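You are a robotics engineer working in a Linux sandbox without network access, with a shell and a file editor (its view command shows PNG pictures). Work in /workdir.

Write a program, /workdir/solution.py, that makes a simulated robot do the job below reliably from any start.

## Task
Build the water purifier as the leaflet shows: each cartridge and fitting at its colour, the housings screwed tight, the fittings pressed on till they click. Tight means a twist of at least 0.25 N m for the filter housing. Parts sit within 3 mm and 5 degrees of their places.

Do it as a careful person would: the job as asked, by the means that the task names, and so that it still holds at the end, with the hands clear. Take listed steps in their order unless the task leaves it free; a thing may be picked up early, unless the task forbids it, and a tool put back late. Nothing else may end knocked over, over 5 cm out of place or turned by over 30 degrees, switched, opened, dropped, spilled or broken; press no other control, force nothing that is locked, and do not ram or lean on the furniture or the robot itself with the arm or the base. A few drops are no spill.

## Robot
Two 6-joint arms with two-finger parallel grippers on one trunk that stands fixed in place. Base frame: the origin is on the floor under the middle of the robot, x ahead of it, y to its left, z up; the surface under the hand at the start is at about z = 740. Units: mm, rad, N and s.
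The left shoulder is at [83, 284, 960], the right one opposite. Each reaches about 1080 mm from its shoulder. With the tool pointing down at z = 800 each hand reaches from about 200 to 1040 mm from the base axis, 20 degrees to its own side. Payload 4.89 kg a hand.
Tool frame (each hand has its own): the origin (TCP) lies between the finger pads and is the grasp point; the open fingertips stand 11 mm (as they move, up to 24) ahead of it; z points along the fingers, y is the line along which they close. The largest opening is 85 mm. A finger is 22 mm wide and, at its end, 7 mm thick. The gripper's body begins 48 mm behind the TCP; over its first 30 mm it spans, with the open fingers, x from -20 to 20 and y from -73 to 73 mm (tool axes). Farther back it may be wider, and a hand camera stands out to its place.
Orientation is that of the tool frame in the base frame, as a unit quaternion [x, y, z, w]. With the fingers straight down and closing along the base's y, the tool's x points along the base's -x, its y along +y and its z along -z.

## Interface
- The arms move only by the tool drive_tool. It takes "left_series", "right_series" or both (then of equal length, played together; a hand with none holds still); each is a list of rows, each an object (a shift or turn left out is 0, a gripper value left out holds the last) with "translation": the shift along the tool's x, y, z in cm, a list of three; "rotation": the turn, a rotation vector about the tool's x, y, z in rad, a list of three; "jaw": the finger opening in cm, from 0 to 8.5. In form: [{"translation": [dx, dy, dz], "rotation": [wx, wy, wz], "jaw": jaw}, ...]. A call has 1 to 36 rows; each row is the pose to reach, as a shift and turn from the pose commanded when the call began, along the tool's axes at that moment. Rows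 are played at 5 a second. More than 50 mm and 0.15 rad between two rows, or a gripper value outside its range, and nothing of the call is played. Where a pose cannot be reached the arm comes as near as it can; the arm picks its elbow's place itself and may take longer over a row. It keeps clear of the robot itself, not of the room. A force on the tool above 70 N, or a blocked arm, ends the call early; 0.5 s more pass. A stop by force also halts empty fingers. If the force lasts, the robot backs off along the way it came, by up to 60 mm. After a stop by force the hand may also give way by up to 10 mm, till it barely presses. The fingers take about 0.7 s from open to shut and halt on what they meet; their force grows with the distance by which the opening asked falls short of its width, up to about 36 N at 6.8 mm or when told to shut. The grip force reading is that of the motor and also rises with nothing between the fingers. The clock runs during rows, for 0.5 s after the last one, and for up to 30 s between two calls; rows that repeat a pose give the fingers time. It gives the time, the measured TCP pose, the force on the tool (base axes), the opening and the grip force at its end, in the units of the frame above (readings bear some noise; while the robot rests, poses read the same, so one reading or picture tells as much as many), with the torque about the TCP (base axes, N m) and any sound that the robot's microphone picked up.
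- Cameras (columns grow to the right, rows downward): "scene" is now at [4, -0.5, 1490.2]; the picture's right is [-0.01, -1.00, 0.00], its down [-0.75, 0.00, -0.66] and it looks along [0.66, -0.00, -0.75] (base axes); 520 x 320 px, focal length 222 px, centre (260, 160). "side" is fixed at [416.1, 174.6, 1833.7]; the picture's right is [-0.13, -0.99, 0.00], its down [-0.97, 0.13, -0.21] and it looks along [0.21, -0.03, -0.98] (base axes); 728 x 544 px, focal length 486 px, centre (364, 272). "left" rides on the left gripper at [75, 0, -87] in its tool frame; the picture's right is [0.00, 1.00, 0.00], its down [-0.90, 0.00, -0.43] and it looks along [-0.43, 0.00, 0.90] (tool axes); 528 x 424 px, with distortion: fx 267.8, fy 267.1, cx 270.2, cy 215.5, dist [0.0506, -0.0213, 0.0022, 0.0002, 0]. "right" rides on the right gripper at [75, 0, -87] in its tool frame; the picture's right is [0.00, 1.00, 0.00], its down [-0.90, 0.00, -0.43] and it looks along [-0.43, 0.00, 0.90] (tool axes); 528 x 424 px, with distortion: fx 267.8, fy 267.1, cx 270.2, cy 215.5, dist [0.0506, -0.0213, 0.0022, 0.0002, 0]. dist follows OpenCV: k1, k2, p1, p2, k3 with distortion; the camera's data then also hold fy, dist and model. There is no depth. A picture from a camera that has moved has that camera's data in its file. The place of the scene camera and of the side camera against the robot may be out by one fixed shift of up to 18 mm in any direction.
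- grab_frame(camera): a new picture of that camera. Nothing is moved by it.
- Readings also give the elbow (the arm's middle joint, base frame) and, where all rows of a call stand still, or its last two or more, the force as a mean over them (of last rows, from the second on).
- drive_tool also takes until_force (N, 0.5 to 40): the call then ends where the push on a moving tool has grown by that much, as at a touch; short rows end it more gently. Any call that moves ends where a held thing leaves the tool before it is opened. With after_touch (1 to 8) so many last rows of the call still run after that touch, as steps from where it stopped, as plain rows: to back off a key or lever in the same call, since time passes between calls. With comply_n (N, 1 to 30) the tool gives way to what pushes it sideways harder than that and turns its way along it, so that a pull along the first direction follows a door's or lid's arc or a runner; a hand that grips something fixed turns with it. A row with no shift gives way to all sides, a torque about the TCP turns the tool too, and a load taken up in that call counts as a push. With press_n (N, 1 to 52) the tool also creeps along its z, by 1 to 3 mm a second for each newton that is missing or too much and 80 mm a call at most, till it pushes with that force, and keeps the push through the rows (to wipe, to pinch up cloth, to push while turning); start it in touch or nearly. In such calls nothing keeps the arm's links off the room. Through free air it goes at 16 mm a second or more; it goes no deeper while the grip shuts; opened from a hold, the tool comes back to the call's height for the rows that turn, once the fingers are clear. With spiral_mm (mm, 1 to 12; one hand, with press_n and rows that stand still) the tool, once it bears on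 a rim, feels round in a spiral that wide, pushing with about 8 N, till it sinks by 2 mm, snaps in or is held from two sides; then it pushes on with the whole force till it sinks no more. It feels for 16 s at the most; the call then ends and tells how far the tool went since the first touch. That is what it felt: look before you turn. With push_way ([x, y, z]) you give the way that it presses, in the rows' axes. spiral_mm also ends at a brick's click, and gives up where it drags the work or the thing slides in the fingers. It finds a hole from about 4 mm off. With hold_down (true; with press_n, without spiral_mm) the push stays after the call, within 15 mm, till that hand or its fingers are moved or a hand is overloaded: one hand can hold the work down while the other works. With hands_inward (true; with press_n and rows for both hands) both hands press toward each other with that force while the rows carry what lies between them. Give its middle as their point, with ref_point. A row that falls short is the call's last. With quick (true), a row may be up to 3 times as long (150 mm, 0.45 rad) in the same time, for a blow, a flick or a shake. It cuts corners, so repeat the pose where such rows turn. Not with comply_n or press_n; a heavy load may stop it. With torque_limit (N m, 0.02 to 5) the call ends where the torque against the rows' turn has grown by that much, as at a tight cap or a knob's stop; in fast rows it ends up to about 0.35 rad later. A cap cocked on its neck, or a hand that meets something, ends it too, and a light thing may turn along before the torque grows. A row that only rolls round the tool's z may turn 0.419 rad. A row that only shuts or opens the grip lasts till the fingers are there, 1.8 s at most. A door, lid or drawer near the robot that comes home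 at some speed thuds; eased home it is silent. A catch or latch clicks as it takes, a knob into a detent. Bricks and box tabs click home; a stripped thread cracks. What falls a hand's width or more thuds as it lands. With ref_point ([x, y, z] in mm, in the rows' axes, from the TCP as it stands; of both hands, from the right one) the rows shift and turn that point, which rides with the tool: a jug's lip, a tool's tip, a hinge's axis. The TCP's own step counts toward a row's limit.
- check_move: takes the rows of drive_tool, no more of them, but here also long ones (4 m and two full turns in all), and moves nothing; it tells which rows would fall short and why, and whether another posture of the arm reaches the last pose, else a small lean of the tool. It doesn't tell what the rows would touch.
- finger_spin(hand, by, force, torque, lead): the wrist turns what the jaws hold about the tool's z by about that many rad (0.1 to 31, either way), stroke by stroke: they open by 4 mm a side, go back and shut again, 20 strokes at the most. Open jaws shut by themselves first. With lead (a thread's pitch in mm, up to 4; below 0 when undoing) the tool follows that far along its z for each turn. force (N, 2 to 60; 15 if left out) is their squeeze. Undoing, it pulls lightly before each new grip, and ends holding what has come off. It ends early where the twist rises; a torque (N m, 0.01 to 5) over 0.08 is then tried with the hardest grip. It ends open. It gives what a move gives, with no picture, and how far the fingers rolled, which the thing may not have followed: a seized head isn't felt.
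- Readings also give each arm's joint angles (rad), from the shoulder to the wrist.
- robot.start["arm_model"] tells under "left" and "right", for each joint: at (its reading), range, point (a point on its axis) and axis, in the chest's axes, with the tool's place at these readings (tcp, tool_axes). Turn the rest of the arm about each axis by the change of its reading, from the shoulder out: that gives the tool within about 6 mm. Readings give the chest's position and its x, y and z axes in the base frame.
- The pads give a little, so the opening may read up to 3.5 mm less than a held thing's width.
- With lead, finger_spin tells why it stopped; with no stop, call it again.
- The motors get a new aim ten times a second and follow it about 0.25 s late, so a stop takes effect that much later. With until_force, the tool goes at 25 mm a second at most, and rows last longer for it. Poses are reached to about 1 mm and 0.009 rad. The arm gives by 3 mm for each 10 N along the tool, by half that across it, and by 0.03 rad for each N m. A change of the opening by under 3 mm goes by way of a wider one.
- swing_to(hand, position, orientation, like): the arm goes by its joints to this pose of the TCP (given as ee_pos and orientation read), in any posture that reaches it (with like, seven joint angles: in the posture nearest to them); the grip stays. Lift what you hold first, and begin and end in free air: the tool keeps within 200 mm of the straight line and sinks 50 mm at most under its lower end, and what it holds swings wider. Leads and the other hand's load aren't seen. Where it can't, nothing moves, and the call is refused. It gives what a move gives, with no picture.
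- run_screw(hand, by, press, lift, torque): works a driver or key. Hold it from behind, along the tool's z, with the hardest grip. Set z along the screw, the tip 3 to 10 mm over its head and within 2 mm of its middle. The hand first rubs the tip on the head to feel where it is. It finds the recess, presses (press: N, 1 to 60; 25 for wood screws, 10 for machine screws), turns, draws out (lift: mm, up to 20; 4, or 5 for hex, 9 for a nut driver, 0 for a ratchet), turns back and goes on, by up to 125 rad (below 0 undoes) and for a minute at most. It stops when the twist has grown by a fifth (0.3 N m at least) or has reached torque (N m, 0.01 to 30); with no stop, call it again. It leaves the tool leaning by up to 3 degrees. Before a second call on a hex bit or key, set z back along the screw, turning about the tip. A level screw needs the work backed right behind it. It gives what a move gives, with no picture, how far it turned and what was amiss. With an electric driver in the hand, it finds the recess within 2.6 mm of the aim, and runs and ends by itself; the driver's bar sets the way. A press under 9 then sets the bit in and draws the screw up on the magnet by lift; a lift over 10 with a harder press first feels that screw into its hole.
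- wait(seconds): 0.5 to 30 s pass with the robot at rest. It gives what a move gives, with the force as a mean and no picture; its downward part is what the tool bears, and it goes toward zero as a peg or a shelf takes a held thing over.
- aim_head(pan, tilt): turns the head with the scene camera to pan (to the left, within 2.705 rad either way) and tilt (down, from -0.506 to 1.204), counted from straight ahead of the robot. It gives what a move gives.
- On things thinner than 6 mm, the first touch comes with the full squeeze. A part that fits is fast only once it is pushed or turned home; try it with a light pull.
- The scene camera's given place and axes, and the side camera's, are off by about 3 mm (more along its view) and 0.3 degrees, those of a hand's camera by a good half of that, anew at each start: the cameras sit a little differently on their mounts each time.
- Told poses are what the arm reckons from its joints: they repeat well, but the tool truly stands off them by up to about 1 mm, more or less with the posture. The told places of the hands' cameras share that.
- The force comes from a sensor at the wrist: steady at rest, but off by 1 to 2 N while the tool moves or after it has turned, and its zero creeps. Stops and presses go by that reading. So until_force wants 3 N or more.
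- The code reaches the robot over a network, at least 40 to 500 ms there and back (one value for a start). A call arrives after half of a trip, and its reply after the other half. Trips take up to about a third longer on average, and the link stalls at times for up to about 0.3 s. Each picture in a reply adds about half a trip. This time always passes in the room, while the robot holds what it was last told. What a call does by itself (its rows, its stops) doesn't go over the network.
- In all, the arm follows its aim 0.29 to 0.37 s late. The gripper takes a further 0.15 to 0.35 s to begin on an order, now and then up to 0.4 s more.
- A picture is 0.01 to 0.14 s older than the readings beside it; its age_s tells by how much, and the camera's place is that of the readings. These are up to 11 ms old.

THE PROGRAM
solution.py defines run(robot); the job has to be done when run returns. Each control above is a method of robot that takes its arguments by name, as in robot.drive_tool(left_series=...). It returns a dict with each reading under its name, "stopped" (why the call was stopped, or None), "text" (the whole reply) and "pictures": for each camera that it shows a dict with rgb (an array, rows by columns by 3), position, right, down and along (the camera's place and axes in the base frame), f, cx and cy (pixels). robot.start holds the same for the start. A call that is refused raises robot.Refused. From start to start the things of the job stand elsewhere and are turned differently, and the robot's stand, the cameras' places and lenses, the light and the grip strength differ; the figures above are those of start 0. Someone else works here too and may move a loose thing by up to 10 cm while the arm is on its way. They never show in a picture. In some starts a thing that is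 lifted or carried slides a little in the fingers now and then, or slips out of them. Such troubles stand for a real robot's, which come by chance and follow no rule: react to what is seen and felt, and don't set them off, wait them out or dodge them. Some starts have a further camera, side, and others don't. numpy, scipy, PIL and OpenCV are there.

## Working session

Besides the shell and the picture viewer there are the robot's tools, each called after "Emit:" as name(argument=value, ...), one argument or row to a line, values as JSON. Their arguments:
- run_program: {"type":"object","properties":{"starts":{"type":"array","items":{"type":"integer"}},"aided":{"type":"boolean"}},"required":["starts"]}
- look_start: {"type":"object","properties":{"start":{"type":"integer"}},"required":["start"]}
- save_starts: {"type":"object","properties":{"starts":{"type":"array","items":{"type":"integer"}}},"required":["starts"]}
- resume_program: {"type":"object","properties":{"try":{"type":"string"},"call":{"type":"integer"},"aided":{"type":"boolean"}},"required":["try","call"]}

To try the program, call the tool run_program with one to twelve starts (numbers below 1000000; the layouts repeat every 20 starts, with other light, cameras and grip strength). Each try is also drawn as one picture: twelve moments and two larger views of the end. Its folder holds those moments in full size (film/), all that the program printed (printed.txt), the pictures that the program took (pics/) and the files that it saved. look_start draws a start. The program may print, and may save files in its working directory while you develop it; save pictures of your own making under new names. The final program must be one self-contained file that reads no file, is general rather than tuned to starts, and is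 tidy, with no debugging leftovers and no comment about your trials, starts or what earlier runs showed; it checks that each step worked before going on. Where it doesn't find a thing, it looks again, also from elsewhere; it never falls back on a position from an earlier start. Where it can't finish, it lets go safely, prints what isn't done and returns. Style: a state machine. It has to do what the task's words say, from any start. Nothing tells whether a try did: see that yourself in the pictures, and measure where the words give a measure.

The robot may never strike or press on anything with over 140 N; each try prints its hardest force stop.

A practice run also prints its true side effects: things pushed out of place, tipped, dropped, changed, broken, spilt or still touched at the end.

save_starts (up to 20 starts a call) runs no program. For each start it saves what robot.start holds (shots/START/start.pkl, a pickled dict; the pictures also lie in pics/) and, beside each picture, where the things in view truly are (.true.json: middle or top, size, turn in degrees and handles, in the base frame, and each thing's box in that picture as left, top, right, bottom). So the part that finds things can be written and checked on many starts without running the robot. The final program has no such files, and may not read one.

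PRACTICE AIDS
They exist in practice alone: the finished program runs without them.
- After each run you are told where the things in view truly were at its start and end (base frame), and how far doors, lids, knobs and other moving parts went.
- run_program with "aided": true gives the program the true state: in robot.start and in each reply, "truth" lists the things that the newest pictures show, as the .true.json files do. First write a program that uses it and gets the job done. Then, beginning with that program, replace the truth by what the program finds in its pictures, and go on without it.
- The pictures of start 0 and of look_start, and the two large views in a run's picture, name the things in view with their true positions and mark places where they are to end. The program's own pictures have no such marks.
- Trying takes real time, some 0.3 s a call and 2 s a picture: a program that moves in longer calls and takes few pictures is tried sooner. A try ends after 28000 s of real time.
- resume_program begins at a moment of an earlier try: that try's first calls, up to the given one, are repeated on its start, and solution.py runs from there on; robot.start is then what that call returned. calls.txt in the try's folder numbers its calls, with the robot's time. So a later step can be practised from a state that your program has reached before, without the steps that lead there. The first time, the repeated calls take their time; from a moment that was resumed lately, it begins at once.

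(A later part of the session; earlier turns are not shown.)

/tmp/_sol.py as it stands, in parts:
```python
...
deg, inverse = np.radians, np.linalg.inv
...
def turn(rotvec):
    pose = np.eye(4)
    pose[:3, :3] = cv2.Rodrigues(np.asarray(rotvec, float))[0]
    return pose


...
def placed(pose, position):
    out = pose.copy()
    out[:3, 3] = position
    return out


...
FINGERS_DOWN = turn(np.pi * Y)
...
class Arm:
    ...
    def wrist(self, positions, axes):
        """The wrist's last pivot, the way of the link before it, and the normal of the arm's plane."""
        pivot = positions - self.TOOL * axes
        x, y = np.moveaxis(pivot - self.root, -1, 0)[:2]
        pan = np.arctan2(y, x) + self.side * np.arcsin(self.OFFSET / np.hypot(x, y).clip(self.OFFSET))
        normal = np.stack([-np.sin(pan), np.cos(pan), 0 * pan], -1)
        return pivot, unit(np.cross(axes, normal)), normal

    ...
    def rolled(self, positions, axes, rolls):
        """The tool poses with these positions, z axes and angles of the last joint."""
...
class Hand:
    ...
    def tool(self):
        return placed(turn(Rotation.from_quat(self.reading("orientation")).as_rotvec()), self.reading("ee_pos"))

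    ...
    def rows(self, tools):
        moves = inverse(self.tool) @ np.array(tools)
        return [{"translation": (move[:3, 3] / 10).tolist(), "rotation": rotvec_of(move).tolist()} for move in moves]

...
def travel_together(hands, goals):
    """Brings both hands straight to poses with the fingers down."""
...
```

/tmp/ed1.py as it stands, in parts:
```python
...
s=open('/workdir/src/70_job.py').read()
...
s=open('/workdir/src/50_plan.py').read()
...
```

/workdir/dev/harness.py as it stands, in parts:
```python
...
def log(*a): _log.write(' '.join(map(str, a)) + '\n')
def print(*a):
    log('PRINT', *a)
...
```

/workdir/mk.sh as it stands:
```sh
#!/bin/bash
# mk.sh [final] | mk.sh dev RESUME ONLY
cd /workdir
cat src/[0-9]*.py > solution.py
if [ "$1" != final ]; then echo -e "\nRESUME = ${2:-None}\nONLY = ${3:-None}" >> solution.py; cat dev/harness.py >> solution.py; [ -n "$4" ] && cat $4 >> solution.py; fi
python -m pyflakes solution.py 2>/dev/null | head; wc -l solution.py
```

View /workdir/start0/pics/000_side.png

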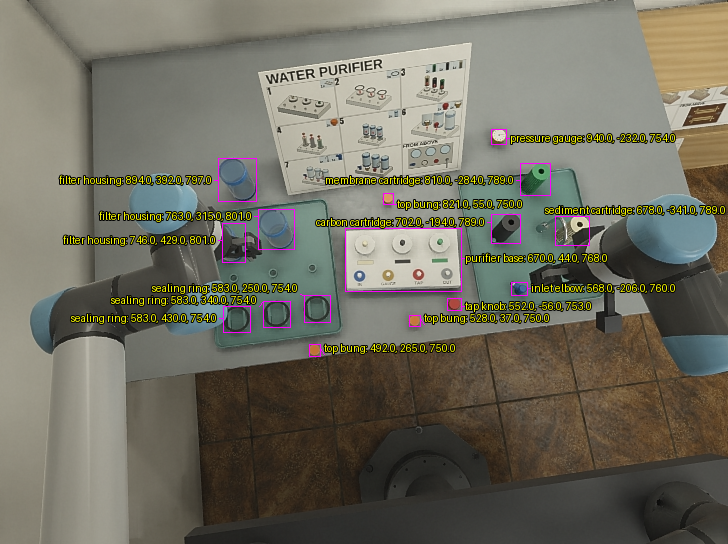

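```bash
cd /workdir && python - <<'E'
import pickle,numpy as np
np.set_printoptions(precision=1,suppress=True)
d=pickle.load(open('shots/0/start.pkl','rb'))
for h in ('left','right'):
    m=d['arm_model'][h]
    for k,v in m.items(): print(h,k,np.array(v).round(2).tolist())
E
for s in $(seq 21 40); do python - <<E
import pickle,numpy as np
L=pickle.load(open('/workdir/dev/scene$s.pkl','rb')); T=L[0][1]; print($s,T[:2,3].round(), np.degrees(np.arctan2(T[1,0],T[0,0])).round(1), 'leaflet', [p[:2,3].round() for n,p in L if n=='leaflet'])
E
done; grep -n "no clear way" -B6 runs/015_start22/log.txt | head -40
```

```text
left at [-0.17, 0.28, 0.0, 1.65, 1.92, 1.57, -0.17]
left range [[-2.97, 2.97], [-1.66, 1.95], [0.0, 0.0], [0.03, 2.86], [-1.15, 4.76], [-2.97, 2.97], [-3.05, 3.05]]
left point [[60.0, 420.0, 0.0], [83.0, 283.9, 0.0], [83.0, 283.9, 0.0], [176.3, 432.6, 408.6], [539.0, 493.8, 273.1], [560.2, 368.6, 273.1], [658.8, 385.3, 173.1]]
left axis [[0.0, 0.0, -1.0], [-0.17, 0.99, 0.0], [0.0, 0.0, 0.0], [-0.17, 0.99, 0.0], [0.17, -0.99, 0.0], [0.99, 0.17, 0.0], [-0.0, -0.0, 1.0]]
21 [427.  31.] -0.2 leaflet [array([816.,  57.])]
22 [ 520. -169.] -0.0 leaflet [array([ 943., -175.])]
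23 [ 474. -119.] -0.1 leaflet [array([ 890., -151.])]
24 [328.  31.] -0.0 leaflet [array([733.,  17.])]
25 [379. -20.] -0.1 leaflet [array([818.,  28.])]
26 [ 521. -119.] 0.2 leaflet [array([ 965., -122.])]
27 [ 376. -120.] -0.0 leaflet [array([ 811., -131.])]
28 [ 520. -167.] 0.1 leaflet [array([ 924., -109.])]
29 [475. -19.] -0.0 leaflet [array([893.,   2.])]
30 [ 426. -170.] -0.1 leaflet [array([ 860., -117.])]
31 [378.  32.] -0.0 leaflet [array([784.,  65.])]
32 [520. -71.] -0.1 leaflet [array([942., -68.])]
33 [ 328. -119.] -0.0 leaflet [array([ 749., -196.])]
34 [329.  31.] -0.1 leaflet [array([741.,  38.])]
35 [328. -70.] -0.1 leaflet [array([720., -63.])]
36 [328. -20.] -0.1 leaflet [array([713., -13.])]
37 [ 377. -170.] -0.1 leaflet [array([ 817., -117.])]
38 [378. -19.] 0.1 leaflet [array([808., -35.])]
39 [526. -67.] -0.5 leaflet [array([943., -91.])]
40 [474.  32.] -0.2 leaflet [array([864.,  78.])]
343-      fit top bung v1 w2 d[ 0.5 -0.2  0. ] r[ 0.  0. -0.] q0.96
344-PRINT done: top bung
345-    => ERR[-1.  -0.8  0.2] tilt 0/0 | base ERR[-0.8 -0.7  1.5] tilt 0/0 yaw -90.0/-90.0
346-CHOOSE [top bung] call 121
347-    plan right top bung at [585.7 316.3 750.2] cost 4.3 w23.5 lean 0/0 mount [ 793.1 -160.5  864. ] cpu 0.6
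348-AIM [top bung] call 121
349:PRINT aim: no clear way
--
361-      fit top bung v1 w2 d[0.1 0.1 0. ] r[0. 0. 0.] q0.93
362-    => ERR[-0.7  0.1  0.2] tilt 0/0 | base 
363-CHOOSE [top bung] call 126
364-    plan right top bung at [586.3 316.1 750.2] cost 4.7 w23.5 lean 0/0 mount [ 792.8 -159.3  864. ] cpu 0.6
365-AIM [top bung] call 126
366-  127 t238 l 5  p[ 430.1  329.3 1099.4] r-0.12 F[ 0.5 -1.1  0.5] Tz-0.01 w85.2 g0  
367:PRINT aim: no clear way
--
378-      fit top bung v1 w2 d[0.1 0.3 0. ] r[0. 0. 0.] q0.94
379-    => ERR[-0.4  0.1  0.2] tilt 0/0 | base 
380-CHOOSE [top bung] call 131
381-    plan right top bung at [586.6 316.1 750.2] cost 4.8 w23.5 lean 0/0 mount [ 792.3 -159.4  864. ] cpu 0.5
382-AIM [top bung] call 131
383-  132 t246 l 5  p[ 430.3  329.9 1100.1] r-0.13 F[ 1.  -0.9  0.1] Tz-0.01 w85.2 g0  
384:PRINT aim: no clear way
--
395-      fit top bung v1 w2 d[0.3 0.2 0. ] r[0. 0. 0.] q0.94
396-    => ERR[-0.8 -0.3  0.2] tilt 0/0 | base 
397-CHOOSE [top bung] call 136
398-    plan right top bung at [586.2 315.7 750.2] cost 4.9 w23.5 lean 0/0 mount [ 791.6 -159.9  864. ] cpu 0.6
399-AIM [top bung] call 136
400-  137 t254 l 5  p[ 429.8  329.1 1100.1] r-0.12 F[ 0.1 -0.8  0.1] Tz-0.02 w85.2 g0  
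401:PRINT aim: no clear way
--
412-      fit top bung v1 w2 d[0.5 0.5 0. ] r[0. 0. 0.] q0.93
413-    => ERR[-0.7 -0.2  0.2] tilt 0/0 | base 
414-CHOOSE [top bung] call 141
415-    plan right top bung at [586.3 315.8 750.2] cost 4.9 w23.5 lean 0/0 mount [ 793.1 -159.6  864. ] cpu 0.6
416-AIM [top bung] call 141
417-  142 t261 l 5  p[ 430.2  330.2 1100. ] r-0.13 F[ 0.2 -0.7  0.7] Tz-0.01 w85.2 g0  
418:PRINT aim: no clear way
--Traceback (most recent call last):
  File "<stdin>", line 6, in <module>
numpy._core._exceptions._UFuncOutputCastingError: Cannot cast ufunc 'multiply' output from dtype('float64') to dtype('bool') with casting rule 'same_kind'
```

```bash
cd /workdir && grep -n "steps farther" -B8 -A3 runs/015_start34/log.txt | head -50 | cut -c1-220; grep -n "no clear way" -B3 runs/015_start34/log.txt | head -12 | cut -c1-200
```

```text
486-      fit top bung v2 w5 d[ 0.6  1.3 -5.6] r[-0.2 -2.   0.6] q0.74
487-      fit top bung v1 w3 d[-0.3  0.1  0. ] r[-0.   0.  -0.4] q0.81
488-    => ERR[-0.6 -0.1 -0.2] tilt 90/90 | base 
489-CHOOSE [top bung] call 164
490-    plan right top bung at [347.4 460.9 751.8] cost 22.4 w23.5 lean 60/30 DETOUR [412. 124. 740.] cpu 3.7
491-AIM [top bung] call 164
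492-  165 t348 l 4  p[ 430.3  330.4 1100. ] r-0.12 F[ 0.   3.5 -3.4] Tz-0.04 w35.3 g0  
493-  166 t354 r 29  p[319.8 257.6 954. ] r-1.48 F[-0.5  1.7 -0.4] Tz-0.09 w36.0 g0  
494:PRINT aim: row 1 steps farther than a row can; nothing moved
495-RECOVER [top bung] call 166
496-    => ERR[-0.6 -0.1 -0.2] tilt 90/90 | base 
497-FIND [top bung] call 166
400-AIM [top bung] call 138
401-  139 t295 l 12  p[ 431.3  331.1 1099.3] r-0.13 F[ 0.6  4.3 -2.8] Tz-0.02 w35.3 g0  
402-  140 t297 r 1 jaw36  p[ 449.8 -449.8 1099.6] r-0.43 F[-0.1  0.1  0.6] Tz-0.04 w36.0 g0  
403:PRINT aim: no clear way
--
418-    plan right top bung at [347.5 460.5 751.8] cost 16.6 w23.5 lean 45/45 DETOUR [412. 124. 740.] cpu 3.3
419-AIM [top bung] call 144
420-  145 t307 l 4  p[ 429.3  329.3 1099.5] r-0.12 F[-0.5  3.8 -2.6] Tz-0.03 w35.3 g0  
421:PRINT aim: no clear way
--
436-    plan right top bung at [347.3 460.8 751.8] cost 19.4 w23.5 lean 30/60 DETOUR [412. 124. 740.] cpu 3.5
437-AIM [top bung] call 149
```

```bash
cd /workdir && cat > dev/x6.py <<'E'
def experiment(j, R):
    L, Rt = j.hands
    def probe(hand, tools):
        o = R.r.check_move(**{hand.name + '_series': hand.rows(tools)})
        return o['text'].replace('\n', ' | ')[:260]
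    travel_together(j.hands, [placed(FINGERS_DOWN, (480, 400, 1000)), placed(FINGERS_DOWN, (450, -450, 1100))])
    for y in (461, 400, 340):
        for rv in (0 * Y, 30 * Y, -30 * Y, 30 * X, -30 * X):
          for roll in (0, 1.5, -1.5):
            tools = [placed(turn(deg(rv)) @ FINGERS_DOWN @ turn(roll * Z), (x, y, 752)) for x in range(560, 220, -10)]
            pivot, link, normal = L.arm.wrist(np.array(tools)[:, :3, 3], np.array(tools)[:, :3, 2])
            span = np.linalg.norm(np.cross(pivot - 100 * link - L.arm.root, normal), axis=-1)
            t = probe(L, tools)
            import re
            m = re.search(r'rows? (\d+)', t); k = int(m.group(1)) - 1 if m else -1
            log(y, rv, roll, 'x', 560 - 10 * k, 'span', span[k].round(), t)
    travel_together(j.hands, [placed(FINGERS_DOWN, (380, 330, 1250)), placed(FINGERS_DOWN, (450, -100, 1000))])
    log('left parked', L.tool[:3, 3], L.reply['left_elbow'])
    for z in (752, 900, 1050):
        for x in (340, 420, 500, 580):
            for roll in (0, 1.5, -1.5):
                ps = np.array([(x, y, z) for y in range(0, 520, 15)], float)
                tools = list(Rt.arm.rolled(ps, -Z + 0 * ps, roll + 0 * ps[:, 0]))
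                t = probe(Rt, tools); m = re.search(r'rows? (\d+)', t); k = int(m.group(1)) - 1 if m else -1
                log(z, x, roll, 'y', 15 * k, t)
E
./mk.sh dev None None dev/x6.py
```

```text
2019 solution.py
```

Emit:
run_program(
  starts=[34],
  aided=true,
)

```text
start 34: the program ran to its end; ended at 40 s after 83 calls; force stops 0; side effects: none; picture: runs/016_start34/film.png
truly, at the start (base frame, mm): purifier base middle [549.0, 45.0, 768.0], turned -96.0 degrees; sealing ring middle [433.0, 430.0, 754.0], turned -90.0 degrees; sediment cartridge middle [769.0, -410.0, 785.0], turned 176.0 degrees; top bung middle [710.0, 364.0, 750.0], turned -92.0 degrees; sealing ring middle [433.0, 340.0, 754.0], turned -90.0 degrees; carbon cartridge middle [632.0, -261.0, 789.0], turned 39.0 degrees; top bung middle [348.0, 461.0, 752.0], turned -95.0 degrees; sealing ring middle [433.0, 250.0, 754.0], turned -90.0 degrees; membrane cartridge middle [597.0, -362.0, 789.0], turned -128.0 degrees; top bung middle [364.0, 287.0, 751.0], turned -47.0 degrees; filter housing middle [585.0, 449.0, 801.0], turned 142.0 degrees; filter housing middle [633.0, 340.0, 801.0], turned -90.0 degrees; filter housing middle [633.0, 250.0, 801.0], turned -90.0 degrees; inlet elbow middle [368.0, -231.0, 756.0], turned 171.0 degrees; pressure gauge middle [413.0, -7.0, 754.0], turned 20.0 degrees; tap knob middle [399.0, -66.0, 753.0], turned 117.0 degrees
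truly, at the end (base frame, mm): purifier base middle [549.0, 45.0, 768.0], turned -96.0 degrees; sealing ring middle [433.0, 430.0, 754.0], turned -90.0 degrees; sediment cartridge middle [769.0, -410.0, 785.0], turned 176.0 degrees; top bung middle [710.0, 364.0, 750.0], turned -92.0 degrees; sealing ring middle [433.0, 340.0, 754.0], turned -90.0 degrees; carbon cartridge middle [632.0, -261.0, 789.0], turned 39.0 degrees; top bung middle [348.0, 461.0, 752.0], turned -95.0 degrees; sealing ring middle [433.0, 250.0, 754.0], turned -90.0 degrees; membrane cartridge middle [597.0, -362.0, 789.0], turned -128.0 degrees; top bung middle [364.0, 287.0, 751.0], turned -47.0 degrees; filter housing middle [585.0, 449.0, 801.0], turned 142.0 degrees; filter housing middle [633.0, 340.0, 801.0], turned -90.0 degrees; filter housing middle [633.0, 250.0, 801.0], turned -90.0 degrees; inlet elbow middle [368.0, -231.0, 756.0], turned 171.0 degrees; pressure gauge middle [413.0, -7.0, 754.0], turned 20.0 degrees; tap knob middle [399.0, -66.0, 753.0], turned 117.0 degrees
END t=24.9 left=['sealing ring', 'sealing ring', 'sealing ring', 'sediment cartridge', 'carbon cartridge', 'membrane cartridge', 'top bung', 'top bung', 'top bung', 'filter housing', 'filter housing', 'filter housing', 'tap knob', 'pressure gauge', 'spout', 'inlet elbow']
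```

```bash
cd /workdir && cut -c1-200 runs/016_start34/log.txt | head -4; cut -c1-130 runs/016_start34/log.txt | sed 's/hand would fall short//'
```

```text
  1 t3 l 11  p[ 480.   400.2 1000.2] r-0.28 F[-0.4 -0.9 -0.2] Tz0.0 w85.0 g0  
461 [0. 0. 0.] 0 x 330 span 142.0 left hand would fall short: row 24, 25, 26, 27, 28, 29, 30, 31, 32, 33, 34 (row 24: the arm would meet the robot's body; short by 5.0 mm and 0.0 rad; no clear posture
461 [0. 0. 0.] 1.5 x 330 span 142.0 left hand would fall short: row 24, 25, 26, 27, 28, 29, 30, 31, 32, 33, 34 (row 24: the arm would meet the robot's body; short by 5.0 mm and 0.0 rad; no clear postu
461 [0. 0. 0.] -1.5 x 330 span 142.0 left hand would fall short: row 24, 25, 26, 27, 28, 29, 30, 31, 32, 33, 34 (row 24: the arm would meet the robot's body; short by 5.0 mm and 0.0 rad; no clear post
  1 t3 l 11  p[ 480.   400.2 1000.2] r-0.28 F[-0.4 -0.9 -0.2] Tz0.0 w85.0 g0  
461 [0. 0. 0.] 0 x 330 span 142.0 left : row 24, 25, 26, 27, 28, 29, 30, 31, 32, 33, 34 (row 24: the arm woul
461 [0. 0. 0.] 1.5 x 330 span 142.0 left : row 24, 25, 26, 27, 28, 29, 30, 31, 32, 33, 34 (row 24: the arm wo
461 [0. 0. 0.] -1.5 x 330 span 142.0 left : row 24, 25, 26, 27, 28, 29, 30, 31, 32, 33, 34 (row 24: the arm w
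461 [ 0. 30.  0.] 0 x 570 span 177.0 every row is in reach
461 [ 0. 30.  0.] 1.5 x 570 span 177.0 every row is in reach
461 [ 0. 30.  0.] -1.5 x 570 span 177.0 every row is in reach
461 [ -0. -30.  -0.] 0 x 440 span 140.0 left : row 13, 14, 15, 16, 17, 18, 19, 20, 21, 22, 23, 24, 25, 26, 27
461 [ -0. -30.  -0.] 1.5 x 440 span 140.0 left : row 13, 14, 15, 16, 17, 18, 19, 20, 21, 22, 23, 24, 25, 26, 
461 [ -0. -30.  -0.] -1.5 x 440 span 140.0 left : row 13, 14, 15, 16, 17, 18, 19, 20, 21, 22, 23, 24, 25, 26,
461 [30.  0.  0.] 0 x 330 span 149.0 left : row 24, 25, 26, 27, 28, 29, 30, 31, 32, 33, 34 (row 24: the arm w
461 [30.  0.  0.] 1.5 x 330 span 149.0 left : row 24, 25, 26, 27, 28, 29, 30, 31, 32, 33, 34 (row 24: the arm
461 [30.  0.  0.] -1.5 x 330 span 149.0 left : row 24, 25, 26, 27, 28, 29, 30, 31, 32, 33, 34 (row 24: the ar
461 [-30.  -0.  -0.] 0 x 270 span 149.0 left : row 30, 31, 32, 33, 34 (row 30: the arm would meet the robot's
461 [-30.  -0.  -0.] 1.5 x 270 span 149.0 left : row 30, 31, 32, 33, 34 (row 30: the arm would meet the robot
461 [-30.  -0.  -0.] -1.5 x 270 span 149.0 left : row 30, 31, 32, 33, 34 (row 30: the arm would meet the robo
400 [0. 0. 0.] 0 x 330 span 139.0 left : row 24, 25, 26, 27, 28, 29, 30, 31, 32, 33, 34 (row 24: the arm woul
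400 [0. 0. 0.] 1.5 x 330 span 139.0 left : row 24, 25, 26, 27, 28, 29, 30, 31, 32, 33, 34 (row 24: the arm wo
400 [0. 0. 0.] -1.5 x 330 span 139.0 left : row 24, 25, 26, 27, 28, 29, 30, 31, 32, 33, 34 (row 24: the arm w
400 [ 0. 30.  0.] 0 x 570 span 177.0 every row is in reach
400 [ 0. 30.  0.] 1.5 x 570 span 177.0 every row is in reach
400 [ 0. 30.  0.] -1.5 x 570 span 177.0 every row is in reach
400 [ -0. -30.  -0.] 0 x 440 span 141.0 left : row 13, 14, 15, 16, 17, 18, 19, 20, 21, 22, 23, 24, 25, 26, 27
400 [ -0. -30.  -0.] 1.5 x 440 span 141.0 left : row 13, 14, 15, 16, 17, 18, 19, 20, 21, 22, 23, 24, 25, 26, 
400 [ -0. -30.  -0.] -1.5 x 440 span 141.0 left : row 13, 14, 15, 16, 17, 18, 19, 20, 21, 22, 23, 24, 25, 26,
400 [30.  0.  0.] 0 x 300 span 144.0 left : row 27, 28, 29, 30, 31, 32, 33, 34 (row 27: the arm would meet th
400 [30.  0.  0.] 1.5 x 300 span 144.0 left : row 27, 28, 29, 30, 31, 32, 33, 34 (row 27: the arm would meet 
400 [30.  0.  0.] -1.5 x 300 span 144.0 left : row 27, 28, 29, 30, 31, 32, 33, 34 (row 27: the arm would meet
400 [-30.  -0.  -0.] 0 x 310 span 149.0 left : row 26, 27, 28, 29, 30, 31, 32, 33, 34 (row 26: the arm would 
400 [-30.  -0.  -0.] 1.5 x 310 span 149.0 left : row 26, 27, 28, 29, 30, 31, 32, 33, 34 (row 26: the arm woul
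400 [-30.  -0.  -0.] -1.5 x 310 span 149.0 left : row 26, 27, 28, 29, 30, 31, 32, 33, 34 (row 26: the arm wou
340 [0. 0. 0.] 0 x 320 span 141.0 left : row 25, 26, 27, 28, 29, 30, 31, 32, 33, 34 (row 25: the arm would me
340 [0. 0. 0.] 1.5 x 320 span 141.0 left : row 25, 26, 27, 28, 29, 30, 31, 32, 33, 34 (row 25: the arm would 
340 [0. 0. 0.] -1.5 x 320 span 141.0 left : row 25, 26, 27, 28, 29, 30, 31, 32, 33, 34 (row 25: the arm would
340 [ 0. 30.  0.] 0 x 570 span 190.0 every row is in reach
340 [ 0. 30.  0.] 1.5 x 570 span 190.0 every row is in reach
340 [ 0. 30.  0.] -1.5 x 570 span 190.0 every row is in reach
340 [ -0. -30.  -0.] 0 x 420 span 135.0 left : row 15, 16, 17, 18, 19, 20, 21, 22, 23, 24, 25, 26, 27, 28, 29
340 [ -0. -30.  -0.] 1.5 x 420 span 135.0 left : row 15, 16, 17, 18, 19, 20, 21, 22, 23, 24, 25, 26, 27, 28, 
340 [ -0. -30.  -0.] -1.5 x 420 span 135.0 left : row 15, 16, 17, 18, 19, 20, 21, 22, 23, 24, 25, 26, 27, 28,
340 [30.  0.  0.] 0 x 240 span 137.0 left : row 33, 34 (row 33: the arm would meet the robot's body; short by
340 [30.  0.  0.] 1.5 x 240 span 137.0 left : row 33, 34 (row 33: the arm would meet the robot's body; short 
340 [30.  0.  0.] -1.5 x 240 span 137.0 left : row 33, 34 (row 33: the arm would meet the robot's body; short
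340 [-30.  -0.  -0.] 0 x 330 span 148.0 left : row 24, 25, 26, 27, 28, 29, 30, 31, 32, 33, 34 (row 24: the ar
340 [-30.  -0.  -0.] 1.5 x 330 span 148.0 left : row 24, 25, 26, 27, 28, 29, 30, 31, 32, 33, 34 (row 24: the 
340 [-30.  -0.  -0.] -1.5 x 330 span 148.0 left : row 24, 25, 26, 27, 28, 29, 30, 31, 32, 33, 34 (row 24: the
  2 t25 l 9  p[ 378.7  329.9 1249.3] r-0.14 F[-0.1 -0.6 -0.8] Tz-0.02 w85.0 g0  
left parked [ 378.7  329.9 1249.3] [-102.0, 390.0, 1352.0]
752 340 0 y 480 right : row 33, 34, 35 (row 33: joint 3 at its end (1 is at the shoulder); short by 17.0 mm a
752 340 1.5 y 480 right : row 33, 34, 35 (row 33: joint 3 at its end (1 is at the shoulder); short by 17.0 mm
752 340 -1.5 y 480 right : row 33, 34, 35 (row 33: joint 3 at its end (1 is at the shoulder); short by 17.0 m
752 420 0 y 450 right : row 31, 32, 33, 34, 35 (row 31: joint 3 at its end (1 is at the shoulder); short by 1
752 420 1.5 y 450 right : row 31, 32, 33, 34, 35 (row 31: joint 3 at its end (1 is at the shoulder); short by
752 420 -1.5 y 450 right : row 31, 32, 33, 34, 35 (row 31: joint 3 at its end (1 is at the shoulder); short b
752 500 0 y 405 right : row 28, 29, 30, 31, 32, 33, 34, 35 (row 28: joint 3 at its end (1 is at the shoulder)
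752 500 1.5 y 405 right : row 28, 29, 30, 31, 32, 33, 34, 35 (row 28: joint 3 at its end (1 is at the shoulde
752 500 -1.5 y 405 right : row 28, 29, 30, 31, 32, 33, 34, 35 (row 28: joint 3 at its end (1 is at the should
752 580 0 y 360 right : row 25, 26, 27, 28, 29, 30, 31, 32, 33, 34, 35 (row 25: joint 3 at its end (1 is at t
752 580 1.5 y 360 right : row 25, 26, 27, 28, 29, 30, 31, 32, 33, 34, 35 (row 25: joint 3 at its end (1 is at
752 580 -1.5 y 360 right : row 25, 26, 27, 28, 29, 30, 31, 32, 33, 34, 35 (row 25: joint 3 at its end (1 is a
900 340 0 y 450 right : row 31, 32, 33, 34, 35 (row 31: joint 3 at its end (1 is at the shoulder); short by 8
900 340 1.5 y 450 right : row 31, 32, 33, 34, 35 (row 31: joint 3 at its end (1 is at the shoulder); short by
900 340 -1.5 y 450 right : row 31, 32, 33, 34, 35 (row 31: joint 3 at its end (1 is at the shoulder); short b
900 420 0 y 420 right : row 29, 30, 31, 32, 33, 34, 35 (row 29: joint 3 at its end (1 is at the shoulder); sh
900 420 1.5 y 420 right : row 29, 30, 31, 32, 33, 34, 35 (row 29: joint 3 at its end (1 is at the shoulder); 
900 420 -1.5 y 420 right : row 29, 30, 31, 32, 33, 34, 35 (row 29: joint 3 at its end (1 is at the shoulder);
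900 500 0 y 390 right : row 27, 28, 29, 30, 31, 32, 33, 34, 35 (row 27: joint 3 at its end (1 is at the shoul
900 500 1.5 y 390 right : row 27, 28, 29, 30, 31, 32, 33, 34, 35 (row 27: joint 3 at its end (1 is at the sho
900 500 -1.5 y 390 right : row 27, 28, 29, 30, 31, 32, 33, 34, 35 (row 27: joint 3 at its end (1 is at the sh
900 580 0 y 330 right : row 23, 24, 25, 26, 27, 28, 29, 30, 31, 32, 33, 34, 35 (row 23: joint 3 at its end (1
900 580 1.5 y 330 right : row 23, 24, 25, 26, 27, 28, 29, 30, 31, 32, 33, 34, 35 (row 23: joint 3 at its end 
900 580 -1.5 y 330 right : row 23, 24, 25, 26, 27, 28, 29, 30, 31, 32, 33, 34, 35 (row 23: joint 3 at its end
1050 340 0 y 240 right : row 17, 18, 19, 20, 21, 22, 23, 24, 25, 26, 27, 28, 29, 30, 31, 32, 33, 34, 35 (row 
1050 340 1.5 y 240 right : row 17, 18, 19, 20, 21, 22, 23, 24, 25, 26, 27, 28, 29, 30, 31, 32, 33, 34, 35 (ro
1050 340 -1.5 y 240 right : row 17, 18, 19, 20, 21, 22, 23, 24, 25, 26, 27, 28, 29, 30, 31, 32, 33, 34, 35 (r
1050 420 0 y 240 right : row 17, 18, 19, 20, 21, 22, 23, 24, 25, 26, 27, 28, 29, 30, 31, 32, 33, 34, 35 (row 
1050 420 1.5 y 240 right : row 17, 18, 19, 20, 21, 22, 23, 24, 25, 26, 27, 28, 29, 30, 31, 32, 33, 34, 35 (ro
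1050 420 -1.5 y 240 right : row 17, 18, 19, 20, 21, 22, 23, 24, 25, 26, 27, 28, 29, 30, 31, 32, 33, 34, 35 (r
1050 500 0 y 330 right : row 23, 24, 25, 26, 27, 28, 29, 30, 31, 32, 33, 34, 35 (row 23: joint 3 at its end (
1050 500 1.5 y 330 right : row 23, 24, 25, 26, 27, 28, 29, 30, 31, 32, 33, 34, 35 (row 23: joint 3 at its end
1050 500 -1.5 y 330 right : row 23, 24, 25, 26, 27, 28, 29, 30, 31, 32, 33, 34, 35 (row 23: joint 3 at its en
1050 580 0 y 270 right : row 19, 20, 21, 22, 23, 24, 25, 26, 27, 28, 29, 30, 31, 32, 33, 34, 35 (row 19: join
1050 580 1.5 y 270 right : row 19, 20, 21, 22, 23, 24, 25, 26, 27, 28, 29, 30, 31, 32, 33, 34, 35 (row 19: jo
1050 580 -1.5 y 270 right : row 19, 20, 21, 22, 23, 24, 25, 26, 27, 28, 29, 30, 31, 32, 33, 34, 35 (row 19: j
END t=24.9 real=58 left=['sealing ring', 'sealing ring', 'sealing ring', 'sediment cartridge', 'carbon cartridge', 'membrane cartr
```

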